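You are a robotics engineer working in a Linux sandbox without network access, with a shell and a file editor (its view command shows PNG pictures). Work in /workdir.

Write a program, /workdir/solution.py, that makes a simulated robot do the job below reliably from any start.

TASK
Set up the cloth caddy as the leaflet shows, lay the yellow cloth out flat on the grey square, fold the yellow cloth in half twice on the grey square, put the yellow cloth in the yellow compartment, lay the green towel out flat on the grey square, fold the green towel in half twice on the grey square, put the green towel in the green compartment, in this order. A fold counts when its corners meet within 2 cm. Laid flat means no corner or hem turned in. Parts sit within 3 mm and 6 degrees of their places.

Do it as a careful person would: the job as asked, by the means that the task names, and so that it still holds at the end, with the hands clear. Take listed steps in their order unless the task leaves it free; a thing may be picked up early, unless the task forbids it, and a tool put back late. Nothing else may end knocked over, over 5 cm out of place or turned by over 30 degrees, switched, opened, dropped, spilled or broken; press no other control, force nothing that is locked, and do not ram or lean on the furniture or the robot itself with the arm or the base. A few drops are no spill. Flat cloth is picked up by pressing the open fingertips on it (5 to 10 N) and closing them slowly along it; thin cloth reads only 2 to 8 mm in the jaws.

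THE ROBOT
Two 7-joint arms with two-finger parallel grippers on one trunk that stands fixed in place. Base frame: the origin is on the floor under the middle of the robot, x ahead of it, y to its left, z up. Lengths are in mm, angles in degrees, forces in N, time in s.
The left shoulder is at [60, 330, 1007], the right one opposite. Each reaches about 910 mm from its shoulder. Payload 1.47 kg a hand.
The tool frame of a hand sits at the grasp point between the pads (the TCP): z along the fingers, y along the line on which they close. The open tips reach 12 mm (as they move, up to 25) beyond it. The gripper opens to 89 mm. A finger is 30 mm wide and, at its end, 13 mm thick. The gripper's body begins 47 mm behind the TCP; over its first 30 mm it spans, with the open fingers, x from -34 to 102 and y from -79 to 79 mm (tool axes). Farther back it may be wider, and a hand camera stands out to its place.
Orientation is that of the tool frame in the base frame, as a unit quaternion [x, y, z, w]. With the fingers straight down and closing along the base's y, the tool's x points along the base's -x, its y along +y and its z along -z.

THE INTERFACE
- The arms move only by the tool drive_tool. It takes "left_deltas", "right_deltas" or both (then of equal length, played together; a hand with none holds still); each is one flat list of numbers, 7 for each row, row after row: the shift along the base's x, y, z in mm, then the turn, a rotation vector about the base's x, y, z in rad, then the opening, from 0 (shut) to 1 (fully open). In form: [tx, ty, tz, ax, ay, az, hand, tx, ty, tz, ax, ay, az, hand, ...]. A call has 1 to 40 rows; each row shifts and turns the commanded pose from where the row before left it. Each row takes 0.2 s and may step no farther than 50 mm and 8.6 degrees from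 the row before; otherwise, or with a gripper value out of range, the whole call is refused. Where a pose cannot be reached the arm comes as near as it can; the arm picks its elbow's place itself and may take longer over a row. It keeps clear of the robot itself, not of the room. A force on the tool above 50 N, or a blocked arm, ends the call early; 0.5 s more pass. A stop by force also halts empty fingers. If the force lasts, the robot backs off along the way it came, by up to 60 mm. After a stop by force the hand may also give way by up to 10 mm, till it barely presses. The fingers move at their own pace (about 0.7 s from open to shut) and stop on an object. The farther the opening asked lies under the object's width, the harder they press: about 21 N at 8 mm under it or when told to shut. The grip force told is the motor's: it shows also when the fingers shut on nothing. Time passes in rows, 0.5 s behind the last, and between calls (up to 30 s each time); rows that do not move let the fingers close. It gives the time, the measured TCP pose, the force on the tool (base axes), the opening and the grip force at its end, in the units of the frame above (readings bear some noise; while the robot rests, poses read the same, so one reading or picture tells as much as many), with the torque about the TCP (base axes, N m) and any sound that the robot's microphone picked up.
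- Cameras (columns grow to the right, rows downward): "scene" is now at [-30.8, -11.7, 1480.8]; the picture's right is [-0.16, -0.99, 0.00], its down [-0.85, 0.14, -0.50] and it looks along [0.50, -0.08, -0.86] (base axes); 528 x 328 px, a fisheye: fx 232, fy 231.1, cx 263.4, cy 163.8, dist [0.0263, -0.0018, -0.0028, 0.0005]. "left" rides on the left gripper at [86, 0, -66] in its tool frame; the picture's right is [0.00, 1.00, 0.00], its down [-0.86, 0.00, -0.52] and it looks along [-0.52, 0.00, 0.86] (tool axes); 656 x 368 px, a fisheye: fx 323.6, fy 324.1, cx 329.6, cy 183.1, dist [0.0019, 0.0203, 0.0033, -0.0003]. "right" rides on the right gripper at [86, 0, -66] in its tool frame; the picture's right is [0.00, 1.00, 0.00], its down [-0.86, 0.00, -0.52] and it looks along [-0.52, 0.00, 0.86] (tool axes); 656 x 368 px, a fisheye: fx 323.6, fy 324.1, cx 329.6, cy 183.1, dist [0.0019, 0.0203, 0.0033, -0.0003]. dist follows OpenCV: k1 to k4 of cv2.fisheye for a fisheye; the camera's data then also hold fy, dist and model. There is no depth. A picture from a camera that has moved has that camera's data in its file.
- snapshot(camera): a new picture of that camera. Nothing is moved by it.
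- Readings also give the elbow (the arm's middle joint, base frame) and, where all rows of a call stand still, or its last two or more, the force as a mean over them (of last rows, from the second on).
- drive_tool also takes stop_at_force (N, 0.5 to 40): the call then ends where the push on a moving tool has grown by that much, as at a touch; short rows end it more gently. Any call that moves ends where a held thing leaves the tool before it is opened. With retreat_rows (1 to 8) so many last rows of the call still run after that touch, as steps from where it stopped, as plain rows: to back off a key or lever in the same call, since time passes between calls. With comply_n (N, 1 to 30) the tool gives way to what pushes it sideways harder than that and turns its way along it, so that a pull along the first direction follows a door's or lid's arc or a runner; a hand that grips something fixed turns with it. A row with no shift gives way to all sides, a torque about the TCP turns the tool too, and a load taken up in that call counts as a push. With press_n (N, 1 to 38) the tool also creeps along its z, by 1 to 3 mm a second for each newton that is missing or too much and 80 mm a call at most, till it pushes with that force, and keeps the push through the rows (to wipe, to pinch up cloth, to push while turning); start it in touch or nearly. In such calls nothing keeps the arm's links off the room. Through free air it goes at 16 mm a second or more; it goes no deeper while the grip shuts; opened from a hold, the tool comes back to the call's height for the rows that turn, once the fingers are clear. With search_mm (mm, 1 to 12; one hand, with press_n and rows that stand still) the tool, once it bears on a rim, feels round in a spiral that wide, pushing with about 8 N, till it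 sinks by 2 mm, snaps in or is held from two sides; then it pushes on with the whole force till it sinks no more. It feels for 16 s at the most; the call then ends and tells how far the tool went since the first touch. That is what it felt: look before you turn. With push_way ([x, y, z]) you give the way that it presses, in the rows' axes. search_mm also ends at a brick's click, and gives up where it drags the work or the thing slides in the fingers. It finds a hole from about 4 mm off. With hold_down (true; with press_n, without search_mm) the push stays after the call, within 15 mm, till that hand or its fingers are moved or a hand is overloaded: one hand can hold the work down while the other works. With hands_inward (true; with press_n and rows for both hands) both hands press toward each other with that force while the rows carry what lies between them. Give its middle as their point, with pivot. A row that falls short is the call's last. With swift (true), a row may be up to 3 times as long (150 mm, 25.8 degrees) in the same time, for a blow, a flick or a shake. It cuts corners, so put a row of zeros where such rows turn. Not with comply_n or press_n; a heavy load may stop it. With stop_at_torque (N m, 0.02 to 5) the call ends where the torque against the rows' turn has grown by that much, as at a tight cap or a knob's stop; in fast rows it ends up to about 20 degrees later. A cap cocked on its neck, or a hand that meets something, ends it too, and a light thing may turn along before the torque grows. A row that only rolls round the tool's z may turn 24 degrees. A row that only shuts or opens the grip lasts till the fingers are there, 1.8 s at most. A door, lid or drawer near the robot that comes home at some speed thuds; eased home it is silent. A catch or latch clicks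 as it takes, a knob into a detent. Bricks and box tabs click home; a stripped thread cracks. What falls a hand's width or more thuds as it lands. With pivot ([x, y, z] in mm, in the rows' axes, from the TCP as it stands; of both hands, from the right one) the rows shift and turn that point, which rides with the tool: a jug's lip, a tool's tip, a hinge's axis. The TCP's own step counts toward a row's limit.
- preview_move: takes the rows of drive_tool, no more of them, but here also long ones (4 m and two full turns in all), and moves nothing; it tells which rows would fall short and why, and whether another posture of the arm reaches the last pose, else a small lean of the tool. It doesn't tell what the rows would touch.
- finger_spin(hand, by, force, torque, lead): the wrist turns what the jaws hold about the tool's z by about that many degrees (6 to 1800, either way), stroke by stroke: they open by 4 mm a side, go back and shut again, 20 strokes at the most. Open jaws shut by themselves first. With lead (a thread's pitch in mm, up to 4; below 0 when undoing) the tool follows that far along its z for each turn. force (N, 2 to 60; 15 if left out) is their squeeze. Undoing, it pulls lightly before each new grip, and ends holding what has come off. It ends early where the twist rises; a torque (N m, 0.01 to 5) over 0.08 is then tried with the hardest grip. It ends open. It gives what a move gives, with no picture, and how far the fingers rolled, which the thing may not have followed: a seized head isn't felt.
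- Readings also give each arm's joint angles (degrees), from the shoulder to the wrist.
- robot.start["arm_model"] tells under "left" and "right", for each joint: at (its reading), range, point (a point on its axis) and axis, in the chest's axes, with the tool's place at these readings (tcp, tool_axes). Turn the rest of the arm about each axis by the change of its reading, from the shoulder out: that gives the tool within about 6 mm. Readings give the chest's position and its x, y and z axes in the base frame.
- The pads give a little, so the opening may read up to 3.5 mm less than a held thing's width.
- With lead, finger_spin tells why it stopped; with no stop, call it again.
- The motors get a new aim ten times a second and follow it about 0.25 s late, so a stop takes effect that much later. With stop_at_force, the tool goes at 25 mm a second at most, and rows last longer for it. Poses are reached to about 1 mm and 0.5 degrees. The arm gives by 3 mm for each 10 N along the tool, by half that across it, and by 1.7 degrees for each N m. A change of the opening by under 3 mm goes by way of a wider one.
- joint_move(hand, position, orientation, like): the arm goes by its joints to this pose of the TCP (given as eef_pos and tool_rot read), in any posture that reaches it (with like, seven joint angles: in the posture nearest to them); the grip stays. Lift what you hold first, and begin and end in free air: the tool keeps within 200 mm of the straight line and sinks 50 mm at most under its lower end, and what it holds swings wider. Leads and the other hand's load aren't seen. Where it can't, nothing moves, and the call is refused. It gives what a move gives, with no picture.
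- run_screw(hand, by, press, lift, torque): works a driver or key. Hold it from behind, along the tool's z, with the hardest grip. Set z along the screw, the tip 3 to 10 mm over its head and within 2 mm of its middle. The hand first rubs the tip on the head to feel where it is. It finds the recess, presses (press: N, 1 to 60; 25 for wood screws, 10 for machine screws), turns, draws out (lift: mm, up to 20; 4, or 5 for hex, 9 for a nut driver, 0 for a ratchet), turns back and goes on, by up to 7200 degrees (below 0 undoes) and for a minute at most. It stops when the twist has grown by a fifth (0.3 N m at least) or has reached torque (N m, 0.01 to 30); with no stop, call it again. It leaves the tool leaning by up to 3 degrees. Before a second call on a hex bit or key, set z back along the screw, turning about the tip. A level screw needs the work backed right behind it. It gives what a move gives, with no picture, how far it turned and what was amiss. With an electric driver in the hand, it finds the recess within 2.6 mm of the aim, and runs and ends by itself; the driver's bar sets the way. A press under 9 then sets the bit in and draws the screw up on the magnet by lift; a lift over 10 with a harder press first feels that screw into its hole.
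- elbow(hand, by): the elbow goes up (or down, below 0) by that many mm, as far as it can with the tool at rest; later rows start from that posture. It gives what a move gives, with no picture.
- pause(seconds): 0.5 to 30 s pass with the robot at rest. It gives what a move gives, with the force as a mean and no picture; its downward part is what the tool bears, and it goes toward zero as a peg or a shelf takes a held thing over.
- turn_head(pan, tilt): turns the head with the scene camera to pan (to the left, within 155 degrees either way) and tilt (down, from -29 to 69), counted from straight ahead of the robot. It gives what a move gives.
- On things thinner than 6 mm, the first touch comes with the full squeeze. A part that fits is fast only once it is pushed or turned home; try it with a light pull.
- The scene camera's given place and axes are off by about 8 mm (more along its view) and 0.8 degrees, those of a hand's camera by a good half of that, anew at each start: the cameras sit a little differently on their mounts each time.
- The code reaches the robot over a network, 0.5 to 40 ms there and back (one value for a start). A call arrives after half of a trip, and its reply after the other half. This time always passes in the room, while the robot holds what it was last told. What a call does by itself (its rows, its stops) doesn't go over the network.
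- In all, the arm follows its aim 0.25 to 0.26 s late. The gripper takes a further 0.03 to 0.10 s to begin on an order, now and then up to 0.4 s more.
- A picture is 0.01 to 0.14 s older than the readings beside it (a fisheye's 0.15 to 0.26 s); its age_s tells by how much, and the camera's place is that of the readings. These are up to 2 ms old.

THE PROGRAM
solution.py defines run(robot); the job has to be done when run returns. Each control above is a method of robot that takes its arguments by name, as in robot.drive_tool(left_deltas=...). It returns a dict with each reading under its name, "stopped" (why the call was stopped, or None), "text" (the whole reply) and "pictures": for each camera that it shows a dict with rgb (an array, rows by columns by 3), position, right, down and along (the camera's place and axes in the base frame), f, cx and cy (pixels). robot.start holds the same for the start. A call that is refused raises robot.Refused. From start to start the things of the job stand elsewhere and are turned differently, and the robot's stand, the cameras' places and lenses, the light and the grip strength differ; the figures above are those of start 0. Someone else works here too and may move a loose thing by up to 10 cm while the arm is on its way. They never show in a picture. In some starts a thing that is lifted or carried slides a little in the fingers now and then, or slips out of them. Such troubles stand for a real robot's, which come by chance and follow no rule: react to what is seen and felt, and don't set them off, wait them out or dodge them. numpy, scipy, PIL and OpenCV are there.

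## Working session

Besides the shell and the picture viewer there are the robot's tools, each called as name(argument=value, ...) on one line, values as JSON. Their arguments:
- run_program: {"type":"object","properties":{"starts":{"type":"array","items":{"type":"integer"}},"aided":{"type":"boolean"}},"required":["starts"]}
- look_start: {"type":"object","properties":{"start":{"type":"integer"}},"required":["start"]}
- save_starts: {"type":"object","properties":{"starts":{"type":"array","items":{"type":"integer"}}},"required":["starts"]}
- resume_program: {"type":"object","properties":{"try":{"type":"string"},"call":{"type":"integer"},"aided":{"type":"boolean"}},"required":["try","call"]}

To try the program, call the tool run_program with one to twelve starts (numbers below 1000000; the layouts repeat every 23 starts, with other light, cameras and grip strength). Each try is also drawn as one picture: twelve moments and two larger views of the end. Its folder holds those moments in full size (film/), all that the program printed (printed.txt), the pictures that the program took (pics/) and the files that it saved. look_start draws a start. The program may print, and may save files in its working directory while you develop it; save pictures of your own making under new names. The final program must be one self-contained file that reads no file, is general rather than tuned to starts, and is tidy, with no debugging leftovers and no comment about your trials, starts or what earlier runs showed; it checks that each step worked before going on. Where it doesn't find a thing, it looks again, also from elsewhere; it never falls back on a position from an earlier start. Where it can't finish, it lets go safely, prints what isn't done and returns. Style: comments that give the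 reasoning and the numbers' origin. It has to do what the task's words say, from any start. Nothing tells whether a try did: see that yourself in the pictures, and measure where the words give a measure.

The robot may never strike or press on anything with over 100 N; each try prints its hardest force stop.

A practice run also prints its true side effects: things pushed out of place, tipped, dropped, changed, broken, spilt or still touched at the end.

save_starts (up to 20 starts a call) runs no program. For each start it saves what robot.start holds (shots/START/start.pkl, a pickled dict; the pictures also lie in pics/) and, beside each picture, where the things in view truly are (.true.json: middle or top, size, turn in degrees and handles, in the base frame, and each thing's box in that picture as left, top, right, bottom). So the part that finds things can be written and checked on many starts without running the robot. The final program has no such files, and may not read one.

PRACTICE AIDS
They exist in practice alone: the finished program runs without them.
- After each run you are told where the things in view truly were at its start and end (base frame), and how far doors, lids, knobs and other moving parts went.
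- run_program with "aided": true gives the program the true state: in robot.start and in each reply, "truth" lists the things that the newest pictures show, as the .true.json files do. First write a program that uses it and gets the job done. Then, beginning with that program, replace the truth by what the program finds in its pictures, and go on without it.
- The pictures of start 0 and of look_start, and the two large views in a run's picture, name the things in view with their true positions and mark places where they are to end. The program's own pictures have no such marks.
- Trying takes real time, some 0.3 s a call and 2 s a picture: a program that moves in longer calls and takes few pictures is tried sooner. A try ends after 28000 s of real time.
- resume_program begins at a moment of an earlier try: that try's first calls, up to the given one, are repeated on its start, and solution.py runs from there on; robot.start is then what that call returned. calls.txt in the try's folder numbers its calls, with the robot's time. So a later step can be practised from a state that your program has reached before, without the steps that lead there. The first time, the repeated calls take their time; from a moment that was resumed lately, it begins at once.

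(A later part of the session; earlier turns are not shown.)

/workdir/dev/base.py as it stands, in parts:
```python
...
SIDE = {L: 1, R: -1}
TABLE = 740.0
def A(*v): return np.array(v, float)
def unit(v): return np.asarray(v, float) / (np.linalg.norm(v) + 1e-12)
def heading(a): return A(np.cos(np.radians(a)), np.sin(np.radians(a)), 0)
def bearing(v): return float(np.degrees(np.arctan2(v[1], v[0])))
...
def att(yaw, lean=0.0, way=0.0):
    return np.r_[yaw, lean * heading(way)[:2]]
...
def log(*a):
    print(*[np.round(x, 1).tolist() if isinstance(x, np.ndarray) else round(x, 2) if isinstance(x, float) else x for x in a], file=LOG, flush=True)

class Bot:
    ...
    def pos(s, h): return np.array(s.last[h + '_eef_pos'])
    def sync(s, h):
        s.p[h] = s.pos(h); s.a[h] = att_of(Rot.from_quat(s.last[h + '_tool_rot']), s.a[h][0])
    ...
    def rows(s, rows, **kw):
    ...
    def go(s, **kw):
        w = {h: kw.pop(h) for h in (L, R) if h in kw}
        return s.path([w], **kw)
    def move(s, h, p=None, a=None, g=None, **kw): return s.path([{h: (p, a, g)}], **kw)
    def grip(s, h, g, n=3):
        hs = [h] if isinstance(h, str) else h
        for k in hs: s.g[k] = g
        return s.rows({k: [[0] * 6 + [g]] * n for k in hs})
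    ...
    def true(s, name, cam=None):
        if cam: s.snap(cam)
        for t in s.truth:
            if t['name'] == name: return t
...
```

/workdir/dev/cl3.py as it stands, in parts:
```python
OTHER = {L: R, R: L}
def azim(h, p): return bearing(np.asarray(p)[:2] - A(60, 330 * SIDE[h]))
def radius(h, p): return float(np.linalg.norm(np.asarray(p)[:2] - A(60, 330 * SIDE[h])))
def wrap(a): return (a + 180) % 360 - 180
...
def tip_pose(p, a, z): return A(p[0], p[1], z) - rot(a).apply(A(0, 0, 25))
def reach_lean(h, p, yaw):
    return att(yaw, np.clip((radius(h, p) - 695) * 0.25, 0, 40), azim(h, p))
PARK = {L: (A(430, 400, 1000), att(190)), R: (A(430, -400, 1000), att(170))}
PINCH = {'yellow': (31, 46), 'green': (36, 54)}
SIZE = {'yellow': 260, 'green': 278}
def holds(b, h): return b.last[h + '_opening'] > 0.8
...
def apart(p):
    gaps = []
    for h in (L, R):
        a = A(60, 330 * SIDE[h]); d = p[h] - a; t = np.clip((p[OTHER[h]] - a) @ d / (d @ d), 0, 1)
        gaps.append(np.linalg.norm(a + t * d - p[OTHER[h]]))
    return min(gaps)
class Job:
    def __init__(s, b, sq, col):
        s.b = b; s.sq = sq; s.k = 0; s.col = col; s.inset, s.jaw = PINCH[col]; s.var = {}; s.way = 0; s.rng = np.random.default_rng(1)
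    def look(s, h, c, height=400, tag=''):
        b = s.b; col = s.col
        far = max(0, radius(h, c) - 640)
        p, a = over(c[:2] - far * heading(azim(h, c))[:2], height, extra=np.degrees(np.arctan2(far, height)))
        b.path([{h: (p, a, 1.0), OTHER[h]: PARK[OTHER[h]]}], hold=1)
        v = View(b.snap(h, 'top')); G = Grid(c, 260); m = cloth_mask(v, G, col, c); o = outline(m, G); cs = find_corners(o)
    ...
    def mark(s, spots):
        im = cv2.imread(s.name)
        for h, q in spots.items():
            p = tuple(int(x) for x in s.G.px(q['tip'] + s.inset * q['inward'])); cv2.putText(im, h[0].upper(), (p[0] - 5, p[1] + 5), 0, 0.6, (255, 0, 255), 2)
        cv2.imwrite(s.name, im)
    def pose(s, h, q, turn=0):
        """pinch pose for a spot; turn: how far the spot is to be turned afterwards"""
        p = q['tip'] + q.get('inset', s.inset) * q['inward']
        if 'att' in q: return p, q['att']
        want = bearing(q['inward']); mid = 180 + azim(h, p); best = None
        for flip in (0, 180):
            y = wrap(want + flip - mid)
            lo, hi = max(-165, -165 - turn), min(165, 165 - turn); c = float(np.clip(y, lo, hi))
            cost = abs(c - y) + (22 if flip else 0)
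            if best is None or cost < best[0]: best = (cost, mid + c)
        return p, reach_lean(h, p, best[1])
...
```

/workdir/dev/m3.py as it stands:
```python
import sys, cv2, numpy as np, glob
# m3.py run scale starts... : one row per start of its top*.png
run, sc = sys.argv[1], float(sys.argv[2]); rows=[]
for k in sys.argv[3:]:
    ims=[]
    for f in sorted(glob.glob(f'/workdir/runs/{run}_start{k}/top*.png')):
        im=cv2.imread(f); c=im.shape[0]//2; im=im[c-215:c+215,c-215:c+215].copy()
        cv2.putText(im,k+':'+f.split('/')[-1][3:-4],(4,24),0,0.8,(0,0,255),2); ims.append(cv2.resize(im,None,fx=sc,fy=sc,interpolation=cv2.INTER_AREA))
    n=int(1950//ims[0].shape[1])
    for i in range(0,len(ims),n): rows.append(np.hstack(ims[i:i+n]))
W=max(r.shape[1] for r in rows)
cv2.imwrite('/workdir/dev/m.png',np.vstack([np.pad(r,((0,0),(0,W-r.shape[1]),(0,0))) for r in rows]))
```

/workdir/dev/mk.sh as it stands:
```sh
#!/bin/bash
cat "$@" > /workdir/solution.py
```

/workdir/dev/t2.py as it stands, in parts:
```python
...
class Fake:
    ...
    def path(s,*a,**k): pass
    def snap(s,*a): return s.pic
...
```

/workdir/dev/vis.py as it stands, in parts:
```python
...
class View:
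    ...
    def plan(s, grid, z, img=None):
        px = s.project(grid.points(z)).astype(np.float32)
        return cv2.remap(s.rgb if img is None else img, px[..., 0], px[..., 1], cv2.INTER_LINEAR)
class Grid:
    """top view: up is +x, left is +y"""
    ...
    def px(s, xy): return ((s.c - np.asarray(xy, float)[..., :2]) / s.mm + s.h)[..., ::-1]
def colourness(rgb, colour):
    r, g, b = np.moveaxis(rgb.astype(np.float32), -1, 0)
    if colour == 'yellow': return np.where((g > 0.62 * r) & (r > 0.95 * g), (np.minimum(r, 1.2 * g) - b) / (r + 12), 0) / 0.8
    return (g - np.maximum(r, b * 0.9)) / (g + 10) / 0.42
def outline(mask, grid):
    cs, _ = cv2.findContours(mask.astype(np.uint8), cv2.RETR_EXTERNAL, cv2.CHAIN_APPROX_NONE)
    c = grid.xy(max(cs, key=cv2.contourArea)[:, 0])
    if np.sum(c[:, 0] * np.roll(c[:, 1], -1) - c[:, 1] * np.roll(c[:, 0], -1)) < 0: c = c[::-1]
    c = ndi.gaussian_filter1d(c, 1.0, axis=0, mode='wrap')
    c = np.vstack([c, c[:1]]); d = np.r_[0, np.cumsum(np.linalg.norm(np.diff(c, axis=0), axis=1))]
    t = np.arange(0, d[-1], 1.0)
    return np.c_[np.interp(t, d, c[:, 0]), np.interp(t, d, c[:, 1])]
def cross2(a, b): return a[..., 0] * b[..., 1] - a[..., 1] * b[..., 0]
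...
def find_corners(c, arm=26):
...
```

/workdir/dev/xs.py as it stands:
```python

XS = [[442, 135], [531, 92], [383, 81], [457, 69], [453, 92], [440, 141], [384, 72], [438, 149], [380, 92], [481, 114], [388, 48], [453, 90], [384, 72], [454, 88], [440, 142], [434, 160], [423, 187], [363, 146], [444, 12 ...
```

View /workdir/dev/m.png

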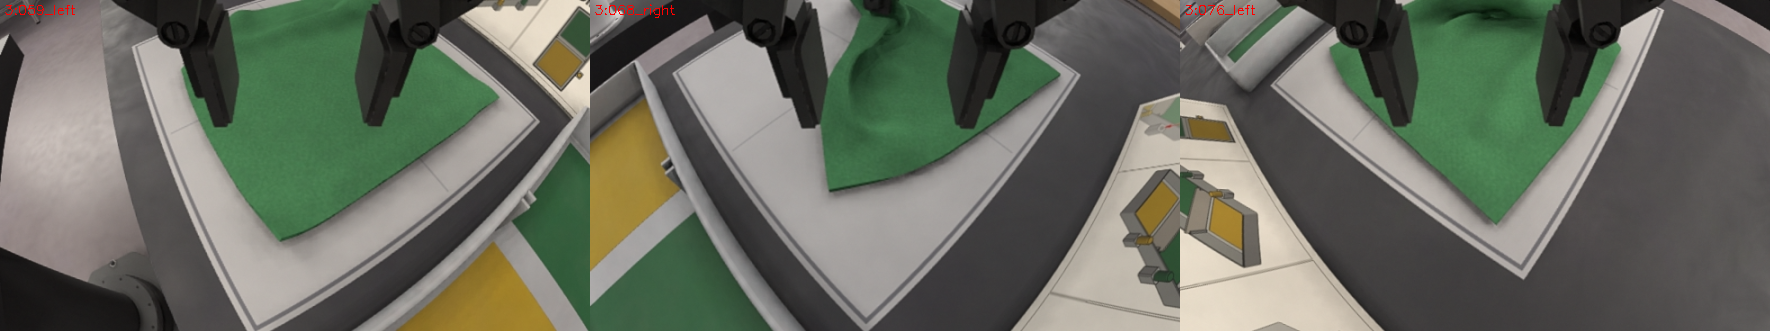

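```bash
cd /workdir; python3 - <<'E'
src=open('dev/cl3.py').read()
head=src[:src.index('    def pose(s, h, q, turn=0):')]
head=head.replace("PINCH = {'yellow': (31, 46), 'green': (36, 54)}","JAW = {'yellow': 46, 'green': 54}").replace("s.inset, s.jaw = PINCH[col]","s.jaw = JAW[col]; s.inset = 32").replace("'yellow': 260","'yellow': 262")
head=head.replace("class Job:","def dir2(a): return heading(a)[:2]\nclass Job:")
new='''    def pose(s, h, q):
        """pinch place and attitude; q: tip, inward, off (wanted ridge angle), twist (turn to follow), more (extra inset)"""
        inward = bearing(q['inward']); jaw = q.get('jaw', s.jaw); twist = q.get('twist', 0); best = None
        if 'att' in q: return q['tip'] + q['inset'] * q['inward'], q['att']
        for off in np.arange(-45, 46, 15):
            if 'inset' in q: p = q['tip'] + q['inset'] * q['inward']
            else: p = q['tip'] + sum(dir2(inward + k) * (q.get('more', 0) + max(16, 3 + (jaw / 2 + 6) * abs(np.sin(np.radians(off - k))))) for k in (-45, 45))
            az = azim(h, p); out = az + (inward + off - az + 90) % 180 - 90
            lean = next((t for t in range(0, 33, 2) if radius(h, p - 290 * np.sin(np.radians(t)) * dir2(out)) < 706), 90)
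            for flip in (0, 180):
                y = wrap(inward + off + flip - az - 180)
                cost = abs(off - q.get('off', 0)) / 15 + lean / 5 + flip / 120 + max(0, abs(y) - 165) + max(0, abs(y + twist) - 165) / 8
                if best is None or cost < best[0]: best = (cost, p, att(az + 180 + np.clip(y, -168, 168), min(lean, 32), out))
        return best[1:]
    def hover(s, h, q):
        p, a = s.pose(h, q)
        return tip_pose(p, a, TABLE + 90), a, q.get('jaw', s.jaw) / 89
    def refine(s, h, q, within):
        v = View(s.b.snap(h, 'near')); G = Grid(q['tip'], within + 40)
        m = v.plan(G, 742, colourness(cv2.GaussianBlur(v.rgb, (0, 0), 0.8), s.col)) > 0.5
        if m.sum() < 500: return None
        cs = [e for e in find_corners(outline(m, G), 22) if np.linalg.norm(e['tip'] - q['tip']) < within and e['inward'] @ q['inward'] > 0.6]
        if cs:
            e = min(cs, key=lambda e: np.linalg.norm(e['tip'] - q['tip']) + 4 * e['cost']); return dict(q, tip=e['tip'], inward=e['inward'])
        c, r = G.px(q['tip'] + s.inset * q['inward']).astype(int)
        return q if m[r, c] else None
    def take(s, h, q, f=7, within=45):
        b = s.b; q = dict(q, jaw=q.get('jaw', s.jaw))
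        for attempt in range(3):
            if np.linalg.norm(s.hover(h, q)[0] - b.p[h]) > 3: b.move(h, *s.hover(h, q))
            if 'angle' in q:
                q = s.refine(h, q, within)
                if q is None: log('  lost'); return None
            p, a = s.pose(h, q)
            lift = 15 * np.sin(np.radians(np.linalg.norm(a[1:]))) + q.get('thick', 0)
            ways = [{h: s.hover(h, q)}] if abs(a[0] - b.a[h][0]) > 40 else []
            b.path(ways + [{h: (tip_pose(p, a, TABLE + 45), a)}, {h: (tip_pose(p, a, TABLE + lift + 9),)}])
            b.move(h, tip_pose(p, a, TABLE - 8), stop_at_force=3)
            r = b.rows({h: [[0] * 6 + [g] for g in list(np.linspace(q['jaw'] - 9, 14, 3) / 89) + [0, 0]]}, press_n=f, push_way=[0, 0, -1]); b.g[h] = 0
            b.move(h, b.p[h] + A(0, 0, 14))
            log('  pinch', h, r[h + '_eef_pos'], a, 'open', r[h + '_opening'], b.last[h + '_opening'])
            if holds(b, h): return q
            q = dict(q, jaw=q['jaw'] + 5, more=q.get('more', 0) + 3)
            if 'inset' in q: q['inset'] += 5
    def release(s, hands):
        b = s.b
        b.grip(hands, 0.45, 1)
        b.path([{h: (b.p[h] + A(0, 0, 110),) for h in hands}])
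    def unpinch(s, shift, f=4):
        """the pinch run backwards"""
        b = s.b; n = 4
        b.rows({h: [[0] * 7] * 4 + [[*(shift[h] / n), 0, 0, 0, 0, g / 89] for g in np.linspace(14, s.jaw + 2, n)] for h in shift}, press_n=f, push_way=[0, 0, -1])
        log('  unpinch', *[x for h in shift for x in (b.pos(h), b.last[h + '_ft_force'][2], b.last[h + '_opening'])])
        for h in shift: b.g[h] = (s.jaw + 2) / 89
        b.path([{h: (b.p[h] + A(0, 0, 110),) for h in shift}])
    def trail(s, h, yaw):
        b = s.b; k = SIDE[h]; x = 560
        P = lambda y, z: A(x, s.sq[1] + k * y, TABLE + z)
        first = A(*(b.p[h][:2] * 0.7 + P(0, 0)[:2] * 0.3), TABLE + 300)
        b.path([{h: (first, att(yaw, 20, azim(h, first)))}, {h: (P(-60, 390), att(yaw, 30, -k * 70))}, {h: (P(-135, 385), att(yaw, 40, -k * 70))}], hold=0)
        if not holds(b, h): return False
        b.path([{h: (P(-80, 320),)}, {h: (P(20, 215), att(yaw, 30, -k * 80))}, {h: (P(140, 70),)}, {h: (P(220, 36), att(yaw, 20, -k * 90))}], step=45)
        return holds(b, h)
    def pairs(s, st):
        o = st['outline']; cs = st['corners']; side = SIZE[s.col]; best = None
        spread = np.clip(st['area'] / side ** 2, 0, 1)
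        for q in cs:
            for e in cs:
                d = q['tip'] - e['tip']; n = np.linalg.norm(d); d = d / (n + 1e-9)
                p = {L: q['tip'] + s.inset * q['inward'], R: e['tip'] + s.inset * e['inward']}
                far = max(radius(h, p[h]) for h in p)
                if not 105 < n < side * 1.17 or d[1] < -0.25 or far > 775: continue
                i, j = sorted((q['i'], e['i']))
                dev = min(np.abs(cross2(arc - q['tip'], d)).max() for arc in (o[i:j], np.vstack([o[j:], o[:i]])))
                between = np.degrees(np.arccos(np.clip(q['inward'] @ e['inward'], -1, 1)))
                c1, c2 = sorted((min(q['cost'], 8.5), min(e['cost'], 8.5)))
                cost = c1 + 0.7 * c2 + min(dev / 9, 3) + abs(between - 90) / 22 + spread * abs(n - side) / 18 + max(0, far - 715) / 25 + 0.7 * (1 - d[1])
                if best is None or cost < best[0]: best = (cost, {L: q, R: e})
        return best
    def spread(s, sp, heap):
        b = s.b; sq = s.sq; n = SIZE[s.col]; V = s.var
        d = unit(sp[L]['tip'] - sp[R]['tip']); turn = wrap(90 - bearing(d))
        way = 1 if (sp[L]['inward'] + sp[R]['inward']) @ A(d[1], -d[0]) < 0 else -1
        twist = lambda h, q: turn + np.clip(wrap(bearing(A(-way, -SIDE[h])) - bearing(q['inward']) - turn), -50, 50)
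        sp = {h: dict(q, twist=twist(h, q), off=SIDE[h] * way * (V['ridge'] - 45)) for h, q in sp.items()}
        p = {h: s.pose(h, sp[h])[0] for h in sp}; crowded = apart(p) < 160
        b.path([{L: s.hover(L, sp[L]), R: PARK[R] if crowded else s.hover(R, sp[R])}])
        q = s.take(L, sp[L])
        if q is None: return False
        yaw = {L: b.a[L][0] + twist(L, q)}
        if crowded:
            arm = b.p[L][:2] - p[R]; r = max(0.92 * np.linalg.norm(arm), 172)
            for part in np.linspace(0, 1, 11):
                to = p[R] + r * dir2(bearing(arm) + part * turn)
                if apart({L: to, R: p[R]}) > 168: break
            log('  swing', float(part * turn))
            b.move(L, A(*to, TABLE + 60), reach_lean(L, to, b.a[L][0] + part * twist(L, q)) + att(0, 10, -90), step=25)
        q = s.take(R, sp[R], within=85 if crowded else 45)
        if q is None: return False
        yaw[R] = b.a[R][0] + twist(R, q)
        for h in (L, R):
            mid = 180 + azim(h, A(500 if way < 0 else 700, sq[1] + SIDE[h] * 110)); yaw[h] = np.clip(yaw[h], mid - 165, mid + 165)
        w = np.linalg.norm(b.p[L] - b.p[R])
        if heap:
            d = unit(b.p[L][:2] - b.p[R][:2]); mid = (b.p[L][:2] + b.p[R][:2]) / 2; reach = abs(d[0]) * n / 2
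            mid[0] = np.clip(mid[0], 425 + reach, 745 - reach); mid[1] = max(mid[1], sq[1] - 160 + d[1] * n / 2)
            low = lambda w: {h: (A(*(mid + SIDE[h] * d * w / 2), TABLE + 75), reach_lean(h, mid + SIDE[h] * d * w / 2, b.a[h][0]) + att(0, 8, -90 * SIDE[h])) for h in (L, R)}
            b.path([low(w)]); b.path([low(n)], stop_at_force=2)
            w = np.linalg.norm(b.pos(L) - b.pos(R)); log('  low', float(w))
            if w > n - 6:
                b.path([{h: (b.p[h] - A(0, 0, 35),) for h in (L, R)}]); return False
        def both(x, z, w, lean, out=15):
            return {h: (A(x, sq[1] + SIDE[h] * w / 2, TABLE + z), att(yaw[h]) + att(0, lean, 0) + att(0, out, -90 * SIDE[h])) for h in (L, R)}
        w = min(w - 8, n - 50)
        b.path([{h: (b.p[h] + A(0, 0, 100),) for h in (L, R)}, both(580, 340, w, 10)])
        for h in (L, R): b.sync(h)
        b.path([both(580, 340, n + 10, 10)], stop_at_force=1.5)
        w0 = w; w = b.p[L][1] - b.p[R][1]; log('  way', way, 'turn', float(turn), 'stretched', float(w0), float(w), b.last['left_opening'], b.last['right_opening'])
        if not (holds(b, L) and holds(b, R)) or w > n + 4: return False
        w -= 5; out = np.clip((200 - w) / 3, 0, 15)
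        end = 590 + way * (n / 2 - 22)
        tilt = way * {0: 12, 45: 12, 90: -5}[V['ridge']]
        def at(t, z, k=0):
            x = end + way * t
            return both(x, z, w, (1 - k) * max(15, (x - 500) / 9) + k * tilt, (1 - k) * 12 + k * out)
        b.path([at(-130, n + 60)], hold=3)
        b.path([at(-170, n + 60), at(-250, n + 55), at(-290, n + 30), at(-240, n - 40), at(-160, n - 130, 0.4), at(-95, 68, 0.8), at(-60, 46, 1), at(-30, 38, 1), at(0, 33, 1)], step=140, turn=20, swift=True, hold=1)
        s.way = way
        if V['release'] == 'air' or out > 4: s.release([L, R]); return True
        b.path([both(end, 32, w, tilt if V['ridge'] == 0 and way > 0 else 0, 0)], step=10)
        k = np.radians(V['ridge'])
        s.unpinch({h: A(way * np.sin(k), SIDE[h] * np.cos(k)) * s.jaw / 2 * 0.6 for h in (L, R)})
        return True
    def put_down(s):
        b = s.b; held = [h for h in (L, R) if b.g[h] == 0 and holds(b, h)]
        if not held or b.p[held[0]][2] < TABLE + 100: return s.release([L, R])
        h = OTHER[held[0]]
        b.path([{h: (None, None, 0.6)}, {h: PARK[h]}])
        s.trail(held[0], 180); s.release(held[:1])
    def flat(s, st):
        sharp = sum(any(np.linalg.norm(e['tip'] - p) < 10 and 60 < e.get('angle', 0) < 106 for e in st['corners']) for p in st['quad'])
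        n = SIZE[s.col]
        return sharp == 4 and 0.96 < st['fill'] < 1.06 and st['sides'].min() > 0.92 * n and st['area'] > 0.93 * n * n and st['seam'] < 400
    def flatten(s, c, limit, stop=True):
        b = s.b; eye = L; tag = ''; areas = []; n = SIZE[s.col]
        while True:
            st = s.look(eye, c, tag=tag); c = st['centre']; eye = R; areas.append(st['area'] / n ** 2)
            if s.flat(st):
                log('FLAT')
                if stop: return st
            if b.last['time'] > limit: return None
            best = s.pairs(st)
            stuck = len(areas) > 2 and max(areas[-3:]) < 0.66 and areas[-1] < areas[-3] + 0.08
            if best and best[0] < 17 and not stuck:
                log('  pair', best[0]); s.mark(best[1]); tag = '_%d%s' % (s.var['ridge'], s.var['release'][0])
                if s.spread(best[1], areas[-1] < 0.7): c = s.sq
                else: s.put_down(); tag = '_x'; c = (c + s.sq[:2]) / 2
                continue
            good = [q for q in st['corners'] if radius(L, q['tip'] + 30 * q['inward']) < 740]
            if stuck: good.sort(key=lambda q: -np.linalg.norm(q['tip'] - c)); areas = []
            if good: q = good[0]
            else:
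                p = max([p for p in st['outline'][::5] if radius(L, p) < 720], key=lambda p: np.linalg.norm(p - c))
                q = dict(tip=p, inward=unit(c - p), inset=38)
            s.mark({L: q}); b.go(right=PARK[R]); tag = '_t'
            if s.take(L, q):
                if c[1] > s.sq[1] + 175:
                    to = A(540, s.sq[1] - 90); a = b.a[L][0] + np.clip(wrap(bearing(c - to) - bearing(q['inward'])), -60, 60); mid = 180 + azim(L, to); tag = '_d'
                    b.path([{L: (b.p[L] + A(0, 0, 15),)}, {L: (A(*to, TABLE + 45), att(np.clip(a, mid - 165, mid + 165)))}], step=35); c = to + 110 * unit(c - to)
                elif s.trail(L, s.rng.choice([150, 240, 270])): c = A(560, s.sq[1] + 60)
            else: eye = L
            s.release([L])
'''
open('dev/cl4.py','w').write(head+new)
E
cat > dev/e10.py <<'E'

def run(robot):
    b = Bot(robot); b.truth = robot.start['truth']
    k = XS.index([int(x) for x in robot.start['left_eef_pos'][:2]]) % 12
    col = 'yellow'; name = 'yellow cloth'
    c = np.array(b.true(name)['centre']); sq = np.array(b.true('grey square')['top'])
    J = Job(b, sq, col); J.var = dict(ridge=[0, 45, 90][k % 3], release=['press', 'air', 'press', 'press'][k // 3]); log(col, J.var)
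    b.go(left=(A(500, 250, 1050), att(180)), right=PARK[R])
    J.flatten(c, 200, stop=False)
E
cat dev/t2.py
```

```text
import sys, glob, os, re; os.chdir('/tmp'); sys.path.insert(0,'/workdir')
from solution import *
class Fake:
    calls=0; last={'time':0}
    def path(s,*a,**k): pass
    def snap(s,*a): return s.pic
for k in map(int,sys.argv[2:]):
  os.makedirs(f'/workdir/runs/999_start{k}',exist_ok=True); os.chdir(f'/workdir/runs/999_start{k}'); os.system('rm -f top*')
  col='yellow' if k%2==0 else 'green'; b=Fake(); J=Job(b,A(605,0),col); out=[]
  for f in sorted(glob.glob(f'/workdir/runs/{sys.argv[1]}_start{k}/snap_*_top.pkl')):
    d=pickle.load(open(f,'rb')); b.pic=list(d['pictures'].values())[0]
    t=[t for t in d['truth'] if t['name'] in (col+' cloth',col+' towel')][0]
    st=J.look(L,np.array(t['centre'])); best=J.pairs(st)
    if best: J.mark(best[1])
    out.append('FLAT' if J.flat(st) else best and round(float(best[0]),1))
  print(k,out)
```

```bash
cd /workdir; dev/mk.sh dev/base.py dev/vis.py dev/cl4.py dev/xs.py dev/e10.py; cat > dev/t3.py <<'E'
import sys, glob, os, re; os.chdir('/tmp'); sys.path.insert(0,'/workdir')
from solution import *
class Fake:
    calls=0; last={'time':0}
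    def path(s,*a,**k): pass
    def snap(s,*a): return s.pic
os.makedirs('/workdir/runs/999_start0',exist_ok=True); os.chdir('/workdir/runs/999_start0'); os.system('rm -f top*')
b=Fake(); J=Job(b,A(605,0),'yellow')
for f in sorted(glob.glob('/workdir/runs/007_start*/snap_*_y.pkl'))+sorted(glob.glob('/workdir/runs/014_start[02468]/snap_001_top.pkl')):
    d=pickle.load(open(f,'rb')); b.pic=list(d['pictures'].values())[0]
    t=[t for t in d['truth'] if t['name']=='yellow cloth'][0]
    st=J.look(L,np.array(t['centre'])); best=J.pairs(st)
    if best: J.mark(best[1])
    print(f[-30:], best and round(float(best[0]),1))
E
python3 dev/t3.py; python3 dev/m3.py 999 0.64 0
```

```text
runs/007_start0/snap_001_y.pkl 16.0
runs/007_start1/snap_001_y.pkl 13.2
uns/007_start15/snap_001_y.pkl 15.6
runs/007_start2/snap_001_y.pkl 9.6
uns/007_start22/snap_001_y.pkl 14.0
runs/007_start5/snap_001_y.pkl None
runs/007_start6/snap_001_y.pkl 13.7
runs/007_start7/snap_001_y.pkl 14.9
ns/014_start0/snap_001_top.pkl 15.8
ns/014_start2/snap_001_top.pkl 10.6
ns/014_start4/snap_001_top.pkl 12.7
ns/014_start6/snap_001_top.pkl 13.8
ns/014_start8/snap_001_top.pkl 14.2
```

View /workdir/dev/m.png

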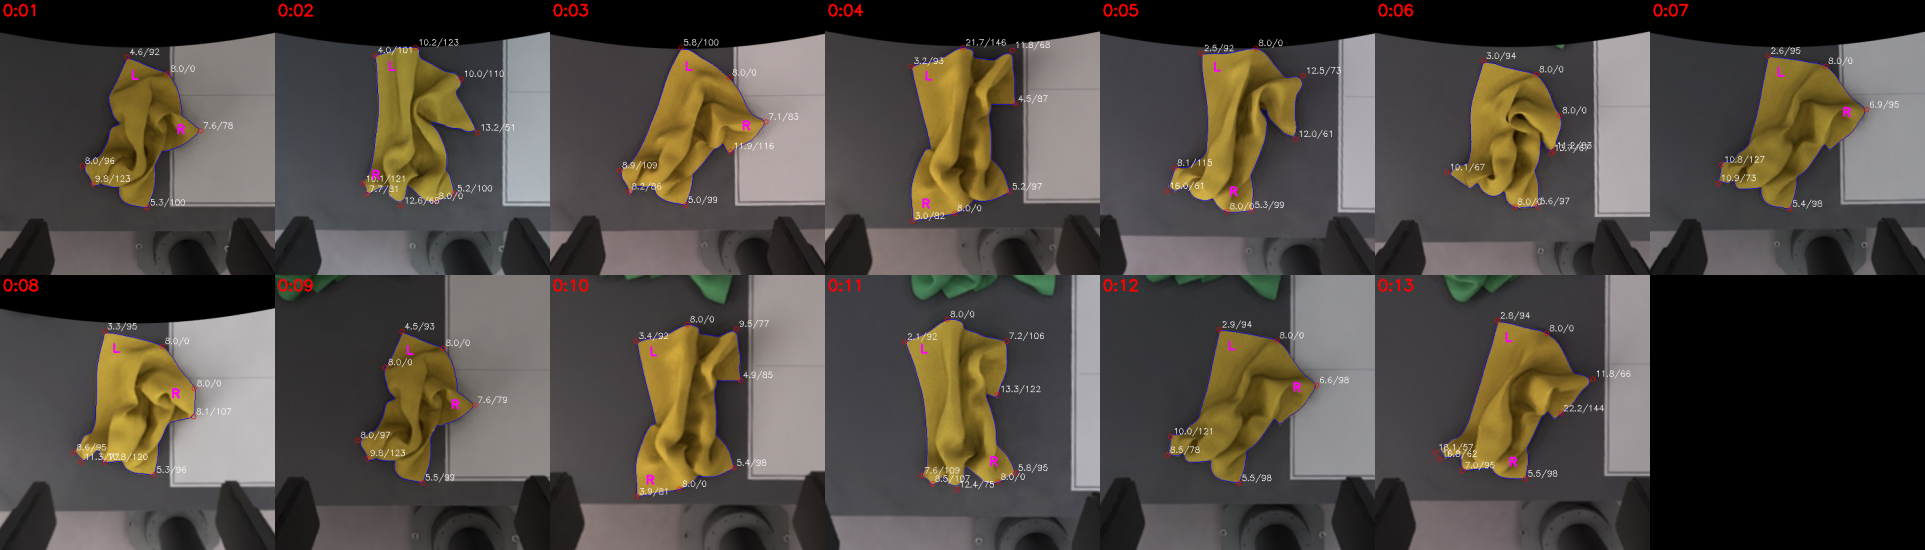

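run_program(starts=[0,1,2,3,4,5,6,7,8,9,10,11], aided=true)

```text
start 0: the program ran to its end; ended at 218 s after 109 calls; force stops 0; side effects: none; picture: runs/015_start0/film.png
truly, at the start (base frame, mm): divider middle [739.0, -521.0, 770.0], turned -7.0 degrees; yellow marker peg middle [590.0, -596.0, 761.0], turned 106.0 degrees; green marker peg middle [582.0, -530.0, 761.0], turned 14.0 degrees; yellow cloth middle [539.0, 218.0, 762.0]; grey square top [605.0, -5.0, 740.0], turned -90.0 degrees; yellow compartment top [526.0, -300.0, 744.0], turned -90.0 degrees; green towel middle [786.0, 354.0, 759.0]; green compartment top [714.0, -300.0, 744.0], turned -90.0 degrees; marker holder middle [525.0, -480.0, 749.0], turned -90.0 degrees
truly, at the end (base frame, mm): divider middle [739.0, -521.0, 770.0], turned -7.0 degrees; yellow marker peg middle [590.0, -596.0, 761.0], turned 106.0 degrees; green marker peg middle [582.0, -530.0, 761.0], turned 14.0 degrees; yellow cloth middle [596.0, 2.0, 742.0]; grey square top [605.0, -5.0, 740.0], turned -90.0 degrees; yellow compartment top [526.0, -300.0, 744.0], turned -90.0 degrees; green towel middle [786.0, 354.0, 759.0]; green compartment top [714.0, -300.0, 744.0], turned -90.0 degrees; cloth caddy middle [620.0, -313.0, 762.0], turned -90.0 degrees; leaflet middle [937.0, -44.0, 873.0], turned -87.0 degrees

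start 1: the program ran to its end; ended at 221 s after 118 calls; force stops 0; side effects: none; picture: runs/015_start1/film.png
truly, at the start (base frame, mm): divider middle [724.0, -602.0, 770.0], turned -1.0 degrees; yellow marker peg middle [625.0, -657.0, 761.0], turned -112.0 degrees; green marker peg middle [431.0, -628.0, 761.0], turned -150.0 degrees; yellow cloth middle [537.0, 207.0, 757.0]; grey square top [605.0, -105.0, 740.0], turned -90.0 degrees; yellow compartment top [526.0, -400.0, 744.0], turned -90.0 degrees; green towel middle [773.0, 208.0, 758.0]; green compartment top [714.0, -400.0, 744.0], turned -90.0 degrees; marker holder middle [525.0, -580.0, 749.0], turned -90.0 degrees
truly, at the end (base frame, mm): divider middle [724.0, -602.0, 770.0], turned -1.0 degrees; yellow marker peg middle [625.0, -657.0, 761.0], turned -112.0 degrees; green marker peg middle [431.0, -628.0, 761.0], turned -150.0 degrees; yellow cloth middle [582.0, -95.0, 742.0]; grey square top [605.0, -105.0, 740.0], turned -90.0 degrees; yellow compartment top [526.0, -400.0, 744.0], turned -90.0 degrees; green towel middle [773.0, 208.0, 758.0]; green compartment top [714.0, -400.0, 744.0], turned -90.0 degrees; cloth caddy middle [620.0, -413.0, 762.0], turned -90.0 degrees; leaflet middle [941.0, -176.0, 873.0], turned -91.0 degrees

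start 2: the program ran to its end; ended at 223 s after 111 calls; force stops 0; side effects: none; picture: runs/015_start2/film.png
truly, at the start (base frame, mm): divider middle [714.0, -561.0, 770.0], turned 34.0 degrees; yellow marker peg middle [417.0, -567.0, 761.0], turned -145.0 degrees; green marker peg middle [548.0, -619.0, 751.0], turned -39.0 degrees; yellow cloth middle [536.0, 214.0, 755.0]; grey square top [605.0, -55.0, 740.0], turned -90.0 degrees; yellow compartment top [526.0, -350.0, 744.0], turned -90.0 degrees; green towel middle [789.0, 264.0, 757.0]; green compartment top [714.0, -350.0, 744.0], turned -90.0 degrees; cloth caddy middle [620.0, -363.0, 762.0], turned -90.0 degrees
truly, at the end (base frame, mm): divider middle [714.0, -561.0, 770.0], turned 34.0 degrees; yellow marker peg middle [417.0, -567.0, 761.0], turned -145.0 degrees; green marker peg middle [548.0, -619.0, 751.0], turned -39.0 degrees; yellow cloth middle [582.0, -54.0, 741.0]; grey square top [605.0, -55.0, 740.0], turned -90.0 degrees; yellow compartment top [526.0, -350.0, 744.0], turned -90.0 degrees; green towel middle [789.0, 264.0, 757.0]; green compartment top [714.0, -350.0, 744.0], turned -90.0 degrees; cloth caddy middle [620.0, -363.0, 762.0], turned -90.0 degrees

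start 3: the program ran to its end; ended at 236 s after 117 calls; force stops 0; side effects: none; picture: runs/015_start3/film.png
truly, at the start (base frame, mm): divider middle [739.0, -569.0, 770.0], turned -24.0 degrees; yellow marker peg middle [510.0, -583.0, 761.0], turned -26.0 degrees; green marker peg middle [438.0, -555.0, 761.0], turned 67.0 degrees; yellow cloth middle [514.0, 287.0, 757.0]; grey square top [605.0, -55.0, 740.0], turned -90.0 degrees; yellow compartment top [526.0, -350.0, 744.0], turned -90.0 degrees; green towel middle [769.0, 258.0, 758.0]; green compartment top [714.0, -350.0, 744.0], turned -90.0 degrees; marker holder middle [525.0, -530.0, 749.0], turned -90.0 degrees
truly, at the end (base frame, mm): divider middle [739.0, -569.0, 770.0], turned -24.0 degrees; yellow marker peg middle [510.0, -583.0, 761.0], turned -26.0 degrees; green marker peg middle [438.0, -555.0, 761.0], turned 67.0 degrees; yellow cloth middle [594.0, -57.0, 742.0]; grey square top [605.0, -55.0, 740.0], turned -90.0 degrees; yellow compartment top [526.0, -350.0, 744.0], turned -90.0 degrees; green towel middle [769.0, 258.0, 758.0]; green compartment top [714.0, -350.0, 744.0], turned -90.0 degrees; cloth caddy middle [620.0, -363.0, 762.0], turned -90.0 degrees; leaflet middle [948.0, -74.0, 873.0], turned -93.0 degrees

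start 4: the program ran to its end; ended at 220 s after 111 calls; force stops 0; side effects: none; picture: runs/015_start4/film.png
truly, at the start (base frame, mm): divider middle [729.0, -552.0, 770.0], turned -1.0 degrees; yellow marker peg middle [555.0, -589.0, 761.0], turned -112.0 degrees; green marker peg middle [453.0, -551.0, 761.0], turned 149.0 degrees; yellow cloth middle [547.0, 284.0, 758.0]; grey square top [605.0, -55.0, 740.0], turned -90.0 degrees; yellow compartment top [526.0, -350.0, 744.0], turned -90.0 degrees; green towel middle [781.0, 273.0, 759.0]; green compartment top [714.0, -350.0, 744.0], turned -90.0 degrees; marker holder middle [525.0, -530.0, 749.0], turned -90.0 degrees
truly, at the end (base frame, mm): divider middle [729.0, -552.0, 770.0], turned -1.0 degrees; yellow marker peg middle [555.0, -589.0, 761.0], turned -112.0 degrees; green marker peg middle [453.0, -551.0, 761.0], turned 149.0 degrees; yellow cloth middle [557.0, -49.0, 742.0]; grey square top [605.0, -55.0, 740.0], turned -90.0 degrees; yellow compartment top [526.0, -350.0, 744.0], turned -90.0 degrees; green towel middle [781.0, 273.0, 759.0]; green compartment top [714.0, -350.0, 744.0], turned -90.0 degrees; cloth caddy middle [620.0, -363.0, 762.0], turned -90.0 degrees; leaflet middle [949.0, -34.0, 873.0], turned -91.0 degrees

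start 5: the program ran to its end; ended at 217 s after 111 calls; force stops 0; side effects: none; picture: runs/015_start5/film.png
truly, at the start (base frame, mm): divider middle [776.0, -426.0, 770.0], turned -3.0 degrees; yellow marker peg middle [614.0, -488.0, 751.0], turned -170.0 degrees; green marker peg middle [729.0, -565.0, 761.0], turned 67.0 degrees; yellow cloth middle [552.0, 352.0, 759.0]; grey square top [605.0, 45.0, 740.0], turned -90.0 degrees; yellow compartment top [526.0, -250.0, 744.0], turned -90.0 degrees; green towel middle [785.0, 368.0, 760.0]; green compartment top [714.0, -250.0, 744.0], turned -90.0 degrees; marker holder middle [575.0, -426.0, 749.0], turned -75.0 degrees
truly, at the end (base frame, mm): divider middle [776.0, -426.0, 770.0], turned -3.0 degrees; yellow marker peg middle [614.0, -488.0, 751.0], turned -170.0 degrees; green marker peg middle [729.0, -565.0, 761.0], turned 67.0 degrees; yellow cloth middle [607.0, 47.0, 743.0]; grey square top [605.0, 45.0, 740.0], turned -90.0 degrees; yellow compartment top [526.0, -250.0, 744.0], turned -90.0 degrees; green towel middle [785.0, 368.0, 760.0]; green compartment top [714.0, -250.0, 744.0], turned -90.0 degrees; cloth caddy middle [620.0, -263.0, 762.0], turned -90.0 degrees; leaflet middle [930.0, -32.0, 873.0], turned -88.0 degrees

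start 6: the program crashed; ended at 168 s after 84 calls; force stops 0; side effects: none; picture: runs/015_start6/film.png
truly, at the start (base frame, mm): divider middle [684.0, -604.0, 770.0], turned 28.0 degrees; yellow marker peg middle [536.0, -552.0, 751.0], turned 172.0 degrees; green marker peg middle [498.0, -684.0, 761.0], turned 165.0 degrees; yellow cloth middle [538.0, 152.0, 756.0]; grey square top [605.0, -105.0, 740.0], turned -90.0 degrees; yellow compartment top [526.0, -400.0, 744.0], turned -90.0 degrees; green towel middle [792.0, 206.0, 758.0]; green compartment top [714.0, -400.0, 744.0], turned -90.0 degrees; marker holder middle [502.0, -590.0, 749.0], turned -103.0 degrees
truly, at the end (base frame, mm): divider middle [684.0, -604.0, 770.0], turned 28.0 degrees; yellow marker peg middle [536.0, -552.0, 751.0], turned 172.0 degrees; green marker peg middle [498.0, -684.0, 761.0], turned 165.0 degrees; yellow cloth middle [778.0, -134.0, 752.0]; grey square top [605.0, -105.0, 740.0], turned -90.0 degrees; yellow compartment top [526.0, -400.0, 744.0], turned -90.0 degrees; green towel middle [792.0, 206.0, 758.0]; green compartment top [714.0, -400.0, 744.0], turned -90.0 degrees; cloth caddy middle [620.0, -413.0, 762.0], turned -90.0 degrees
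Traceback (most recent call last):
  File "solution.py", line 435, in run
    J.flatten(c, 200, stop=False)
    ~~~~~~~~~^^^^^^^^^^^^^^^^^^^^
  File "solution.py", line 415, in flatten
    p = max([p for p in st['outline'][::5] if radius(L, p) < 720], key=lambda p: np.linalg.norm(p - c))
ValueError: max() iterable argument is empty

start 7: the program ran to its end; ended at 240 s after 138 calls; force stops 0; side effects: none; picture: runs/015_start7/film.png
truly, at the start (base frame, mm): divider middle [679.0, -523.0, 770.0], turned -1.0 degrees; yellow marker peg middle [655.0, -598.0, 761.0], turned -159.0 degrees; green marker peg middle [485.0, -611.0, 751.0], turned 4.0 degrees; yellow cloth middle [553.0, 172.0, 758.0]; grey square top [605.0, -55.0, 740.0], turned -90.0 degrees; yellow compartment top [526.0, -350.0, 744.0], turned -90.0 degrees; green towel middle [770.0, 283.0, 758.0]; green compartment top [714.0, -350.0, 744.0], turned -90.0 degrees; cloth caddy middle [620.0, -363.0, 762.0], turned -90.0 degrees; marker holder middle [480.0, -546.0, 749.0], turned -86.0 degrees
truly, at the end (base frame, mm): divider middle [679.0, -523.0, 770.0], turned -1.0 degrees; yellow marker peg middle [655.0, -598.0, 761.0], turned -159.0 degrees; green marker peg middle [485.0, -611.0, 751.0], turned 4.0 degrees; yellow cloth middle [583.0, -59.0, 743.0]; grey square top [605.0, -55.0, 740.0], turned -90.0 degrees; yellow compartment top [526.0, -350.0, 744.0], turned -90.0 degrees; green towel middle [770.0, 283.0, 758.0]; green compartment top [714.0, -350.0, 744.0], turned -90.0 degrees; cloth caddy middle [620.0, -363.0, 762.0], turned -90.0 degrees; leaflet middle [950.0, -119.0, 873.0], turned -93.0 degrees

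start 8: the program crashed; ended at 69 s after 36 calls; force stops 0; side effects: cc duster on the floor; picture: runs/015_start8/film.png
truly, at the start (base frame, mm): divider middle [676.0, -542.0, 770.0], turned -35.0 degrees; yellow marker peg middle [492.0, -607.0, 761.0], turned 112.0 degrees; green marker peg middle [433.0, -541.0, 761.0], turned -164.0 degrees; yellow cloth middle [534.0, 263.0, 756.0]; grey square top [605.0, -55.0, 740.0], turned -90.0 degrees; yellow compartment top [526.0, -350.0, 744.0], turned -90.0 degrees; green towel middle [775.0, 284.0, 759.0]; green compartment top [714.0, -350.0, 744.0], turned -90.0 degrees; cloth caddy middle [620.0, -363.0, 762.0], turned -90.0 degrees
truly, at the end (base frame, mm): divider middle [676.0, -542.0, 770.0], turned -35.0 degrees; yellow marker peg middle [492.0, -607.0, 761.0], turned 112.0 degrees; green marker peg middle [433.0, -541.0, 761.0], turned -164.0 degrees; yellow cloth middle [377.0, 343.0, 16.0]; grey square top [605.0, -55.0, 740.0], turned -90.0 degrees; yellow compartment top [526.0, -350.0, 744.0], turned -90.0 degrees; green towel middle [775.0, 284.0, 759.0]; green compartment top [714.0, -350.0, 744.0], turned -90.0 degrees
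Traceback (most recent call last):
  File "solution.py", line 435, in run
    J.flatten(c, 200, stop=False)
    ~~~~~~~~~^^^^^^^^^^^^^^^^^^^^
  File "solution.py", line 399, in flatten
    st = s.look(eye, c, tag=tag); c = st['centre']; eye = R; areas.append(st['area'] / n ** 2)
  File "solution.py", line 230, in look
    v = View(b.snap(h, 'top')); G = Grid(c, 260); m = cloth_mask(v, G, col, c); o = outline(m, G); cs = find_corners(o)
                                                                                    ~~~~~~~^^^^^^
  File "solution.py", line 138, in outline
    cs, _ = cv2.findContours(mask.astype(np.uint8), cv2.RETR_EXTERNAL, cv2.CHAIN_APPROX_NONE)
                             ^^^^^^^^^^^
AttributeError: 'NoneType' object has no attribute 'astype'

start 9: the program ran to its end; ended at 219 s after 106 calls; force stops 0; side effects: none; picture: runs/015_start9/film.png
truly, at the start (base frame, mm): divider middle [689.0, -580.0, 770.0], turned -16.0 degrees; yellow marker peg middle [627.0, -502.0, 761.0], turned 3.0 degrees; green marker peg middle [596.0, -656.0, 761.0], turned 7.0 degrees; yellow cloth middle [510.0, 189.0, 757.0]; grey square top [605.0, -55.0, 740.0], turned -90.0 degrees; yellow compartment top [526.0, -350.0, 744.0], turned -90.0 degrees; green towel middle [804.0, 281.0, 759.0]; green compartment top [714.0, -350.0, 744.0], turned -90.0 degrees; cloth caddy middle [620.0, -363.0, 762.0], turned -90.0 degrees
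truly, at the end (base frame, mm): divider middle [689.0, -580.0, 770.0], turned -16.0 degrees; yellow marker peg middle [627.0, -502.0, 761.0], turned 3.0 degrees; green marker peg middle [596.0, -656.0, 761.0], turned 7.0 degrees; yellow cloth middle [581.0, -62.0, 742.0]; grey square top [605.0, -55.0, 740.0], turned -90.0 degrees; yellow compartment top [526.0, -350.0, 744.0], turned -90.0 degrees; green towel middle [804.0, 281.0, 759.0]; green compartment top [714.0, -350.0, 744.0], turned -90.0 degrees; cloth caddy middle [620.0, -363.0, 762.0], turned -90.0 degrees; leaflet middle [929.0, -129.0, 873.0], turned -88.0 degrees

start 10: the program ran to its end; ended at 215 s after 119 calls; force stops 0; side effects: none; picture: runs/015_start10/film.png
truly, at the start (base frame, mm): divider middle [727.0, -517.0, 770.0], turned 10.0 degrees; yellow marker peg middle [438.0, -609.0, 761.0], turned 63.0 degrees; green marker peg middle [572.0, -627.0, 761.0], turned 49.0 degrees; yellow cloth middle [558.0, 264.0, 755.0]; grey square top [605.0, -55.0, 740.0], turned -90.0 degrees; yellow compartment top [526.0, -350.0, 744.0], turned -90.0 degrees; green towel middle [789.0, 248.0, 757.0]; green compartment top [714.0, -350.0, 744.0], turned -90.0 degrees; marker holder middle [525.0, -530.0, 749.0], turned -90.0 degrees
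truly, at the end (base frame, mm): divider middle [727.0, -517.0, 770.0], turned 10.0 degrees; yellow marker peg middle [438.0, -609.0, 761.0], turned 63.0 degrees; green marker peg middle [572.0, -627.0, 761.0], turned 49.0 degrees; yellow cloth middle [566.0, -61.0, 742.0]; grey square top [605.0, -55.0, 740.0], turned -90.0 degrees; yellow compartment top [526.0, -350.0, 744.0], turned -90.0 degrees; green towel middle [789.0, 248.0, 757.0]; green compartment top [714.0, -350.0, 744.0], turned -90.0 degrees; cloth caddy middle [620.0, -363.0, 762.0], turned -90.0 degrees; leaflet middle [948.0, -58.0, 873.0], turned -89.0 degrees

start 11: the program ran to its end; ended at 239 s after 113 calls; force stops 0; side effects: none; picture: runs/015_start11/film.png
truly, at the start (base frame, mm): divider middle [693.0, -579.0, 770.0], turned 14.0 degrees; yellow marker peg middle [484.0, -670.0, 761.0], turned -122.0 degrees; green marker peg middle [580.0, -684.0, 761.0], turned -147.0 degrees; yellow cloth middle [537.0, 225.0, 757.0]; grey square top [605.0, -105.0, 740.0], turned -90.0 degrees; yellow compartment top [526.0, -400.0, 744.0], turned -90.0 degrees; green towel middle [754.0, 216.0, 758.0]; green compartment top [714.0, -400.0, 744.0], turned -90.0 degrees; cloth caddy middle [620.0, -413.0, 762.0], turned -90.0 degrees; marker holder middle [525.0, -580.0, 749.0], turned -90.0 degrees; slotted rest middle [693.0, -579.0, 748.0], turned 14.0 degrees; leaflet middle [937.0, -185.0, 873.0], turned -86.0 degrees
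truly, at the end (base frame, mm): divider middle [693.0, -579.0, 770.0], turned 14.0 degrees; yellow marker peg middle [484.0, -670.0, 761.0], turned -122.0 degrees; green marker peg middle [580.0, -684.0, 761.0], turned -147.0 degrees; yellow cloth middle [604.0, -106.0, 742.0]; grey square top [605.0, -105.0, 740.0], turned -90.0 degrees; yellow compartment top [526.0, -400.0, 744.0], turned -90.0 degrees; green towel middle [754.0, 216.0, 758.0]; green compartment top [714.0, -400.0, 744.0], turned -90.0 degrees; cloth caddy middle [620.0, -413.0, 762.0], turned -90.0 degrees; leaflet middle [937.0, -185.0, 873.0], turned -86.0 degrees
```

```bash
cd /workdir; python3 dev/m3.py 015 0.62 0 3 6 9 1 4; cp dev/m.png dev/t.png;  python3 dev/m3.py 015 0.62 7 10 2 5 8 11; cat runs/015_start8/log.txt runs/015_start6/log.txt | cut -c1-170
```

```text
yellow {'ridge': 90, 'release': 'press'}
look 1  call 3 t 6.7 area 29405 centre [552.4, 259.3] sides [167.4, 185.9, 134.8, 222.5] fill 0.97 seam 4498
  pair 14.28
  pinch left [641.7, 279.0, 766.3] [257.7, 0.0, 0.0] open 2.7 2.7
  swing 80.04
  pinch right [446.2, 263.2, 768.5] [219.6, 1.5, 1.3] open 7.9 1.8
  low 265.35
look 2 _x call 23 t 45.5 area 14457 centre [507.3, 309.3] sides [57.3, 202.6, 167.7, 226.9] fill 0.63 seam 933
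  pair 12.56
  pinch left [604.5, 329.8, 766.4] [180.8, 0.0, 0.0] open 2.4 2.4
  swing 39.42
  lost
yellow {'ridge': 0, 'release': 'press'}
look 1  call 3 t 6.5 area 28487 centre [554.0, 144.7] sides [169.7, 194.9, 117.6, 208.3] fill 1.0 seam 4126
  pair 13.63
  pinch left [641.3, 151.5, 766.4] [171.4, 0.0, -0.0] open 2.3 2.3
  swing 8.94
  pinch right [598.3, 79.1, 766.4] [94.6, -0.0, 0.0] open 3.4 3.4
SHORT right [597.4, 77.4, 815.0] [94.6, 0.0, 8.0] [594.5, 79.3, 808.7] 0.21 [34.3, 46.5, 2.0, 76.9, 6.3, 52.2, 117.5]
  low 171.46
  way 1 turn 29.79 stretched 163.46 189.6 2.3 3.4
look 2 _0p call 26 t 49.5 area 70099 centre [584.4, -100.4] sides [249.9, 264.6, 268.3, 263.0] fill 1.03 seam 0
FLAT
  pair 4.68
  pinch left [477.9, 10.5, 766.3] [-6.1, 0.0, -0.0] open 2.3 2.3
  pinch right [454.2, -170.9, 766.5] [353.7, 0.0, -0.0] open 4.5 4.5
SHORT left [580.0, -15.7, 1080.0] [-0.2, 10.0, -15.0] [580.4, -19.4, 1072.0] 0.24 [20.6, 16.7, 13.1, 84.4, 3.9, 62.7, -148.8]
  way -1 turn 3.54 stretched 178.59 189.7 2.3 2.2
look 3 _0p call 45 t 90.8 area 70822 centre [598.1, -109.6] sides [267.9, 266.4, 248.9, 264.6] fill 1.03 seam 3
  pair 2.95
  pinch left [708.7, -1.3, 767.2] [183.8, 6.0, 0.4] open 2.5 2.5
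SHORT right [728.8, -185.0, 780.6] [185.4, 0.5, 0.6] [726.8, -185.5, 774.9] 0.34 [-142.1, -66.5, 130.8, 62.6, 48.5, 69.6, -13.6]
  pinch right [728.8, -185.0, 766.6] [185.1, 0.0, 0.0] open 4.8 4.2
SHORT left [580.0, -16.2, 1080.0] [179.9, 10.0, -15.0] [581.0, -13.7, 1071.0] 0.54 [14.0, 16.9, 20.5, 84.9, 1.0, 62.9, 32.8]
SHORT right [580.0, -193.8, 1080.0] [180.3, 10.0, 15.0] [579.7, -201.9, 1083.6] 0.46 [-88.7, -9.8, 91.6, 100.6, 25.3, 69.3, -3.3]
  way 1 turn -1.4 stretched 177.67 188.9 2.5 3.2
look 4 _0p call 64 t 124.7 area 71430 centre [586.3, -106.4] sides [253.0, 267.5, 264.6, 264.4] fill 1.04 seam 0
FLAT
  pair 4.56
SHORT right [469.2, -206.5, 855.0] [185.8, 0.0, 0.0] [472.0, -204.5, 850.0] 0.12 [-80.4, -28.4, 94.7, 132.7, 37.4, 51.3, -16.3]
  pinch left [467.4, -3.2, 766.2] [1.3, 0.0, 0.0] open 2.2 2.2
  pinch right [458.8, -187.1, 766.5] [362.4, 0.0, 0.0] open 7.0 7.3
  way -1 turn -0.66 stretched 181.39 189.4 2.2 2.5
SHORT left [481.0, -12.8, 773.0] [-0.3, -12.0, -5.2] [771.1, -14.2, 1033.0] 42.49 [18.2, 45.6, 15.6, 53.9, -17.3, 49.8, -146.9]
SHORT right [481.0, -197.2, 773.0] [359.6, -12.0, 5.2] [738.5, -195.7, 1048.8] 39.05 [-166.3, -22.1, 174.9, 85.4, 11.7, 44.9, -175.6]
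SHORT left [771.1, -14.2, 1143.0] [-0.4, 29.9, -12.2] [771.9, -16.7, 1097.5] 0.27 [24.3, 56.7, 10.7, 22.7, -12.7, 68.6, -151.6]
SHORT right [738.5, -195.7, 1158.8] [358.8, 26.6, 11.2] [739.6, -197.1, 1120.7] 0.0 [-161.6, -22.9, 167.5, 72.8, 14.2, 57.2, -175.5]
SHORT left [430.0, 400.0, 1000.0] [190.0, 0.0, 0.0] [430.7, 405.9, 998.3] 0.33 [-5.2, -18.7, -5.8, 130.6, -1.8, 68.1, 0.2]
look 5 _0p call 84 t 168.1 area 24406 centre [779.0, -135.3] sides [253.9, 112.1, 283.1, 55.6] fill 1.14 seam 1504
```

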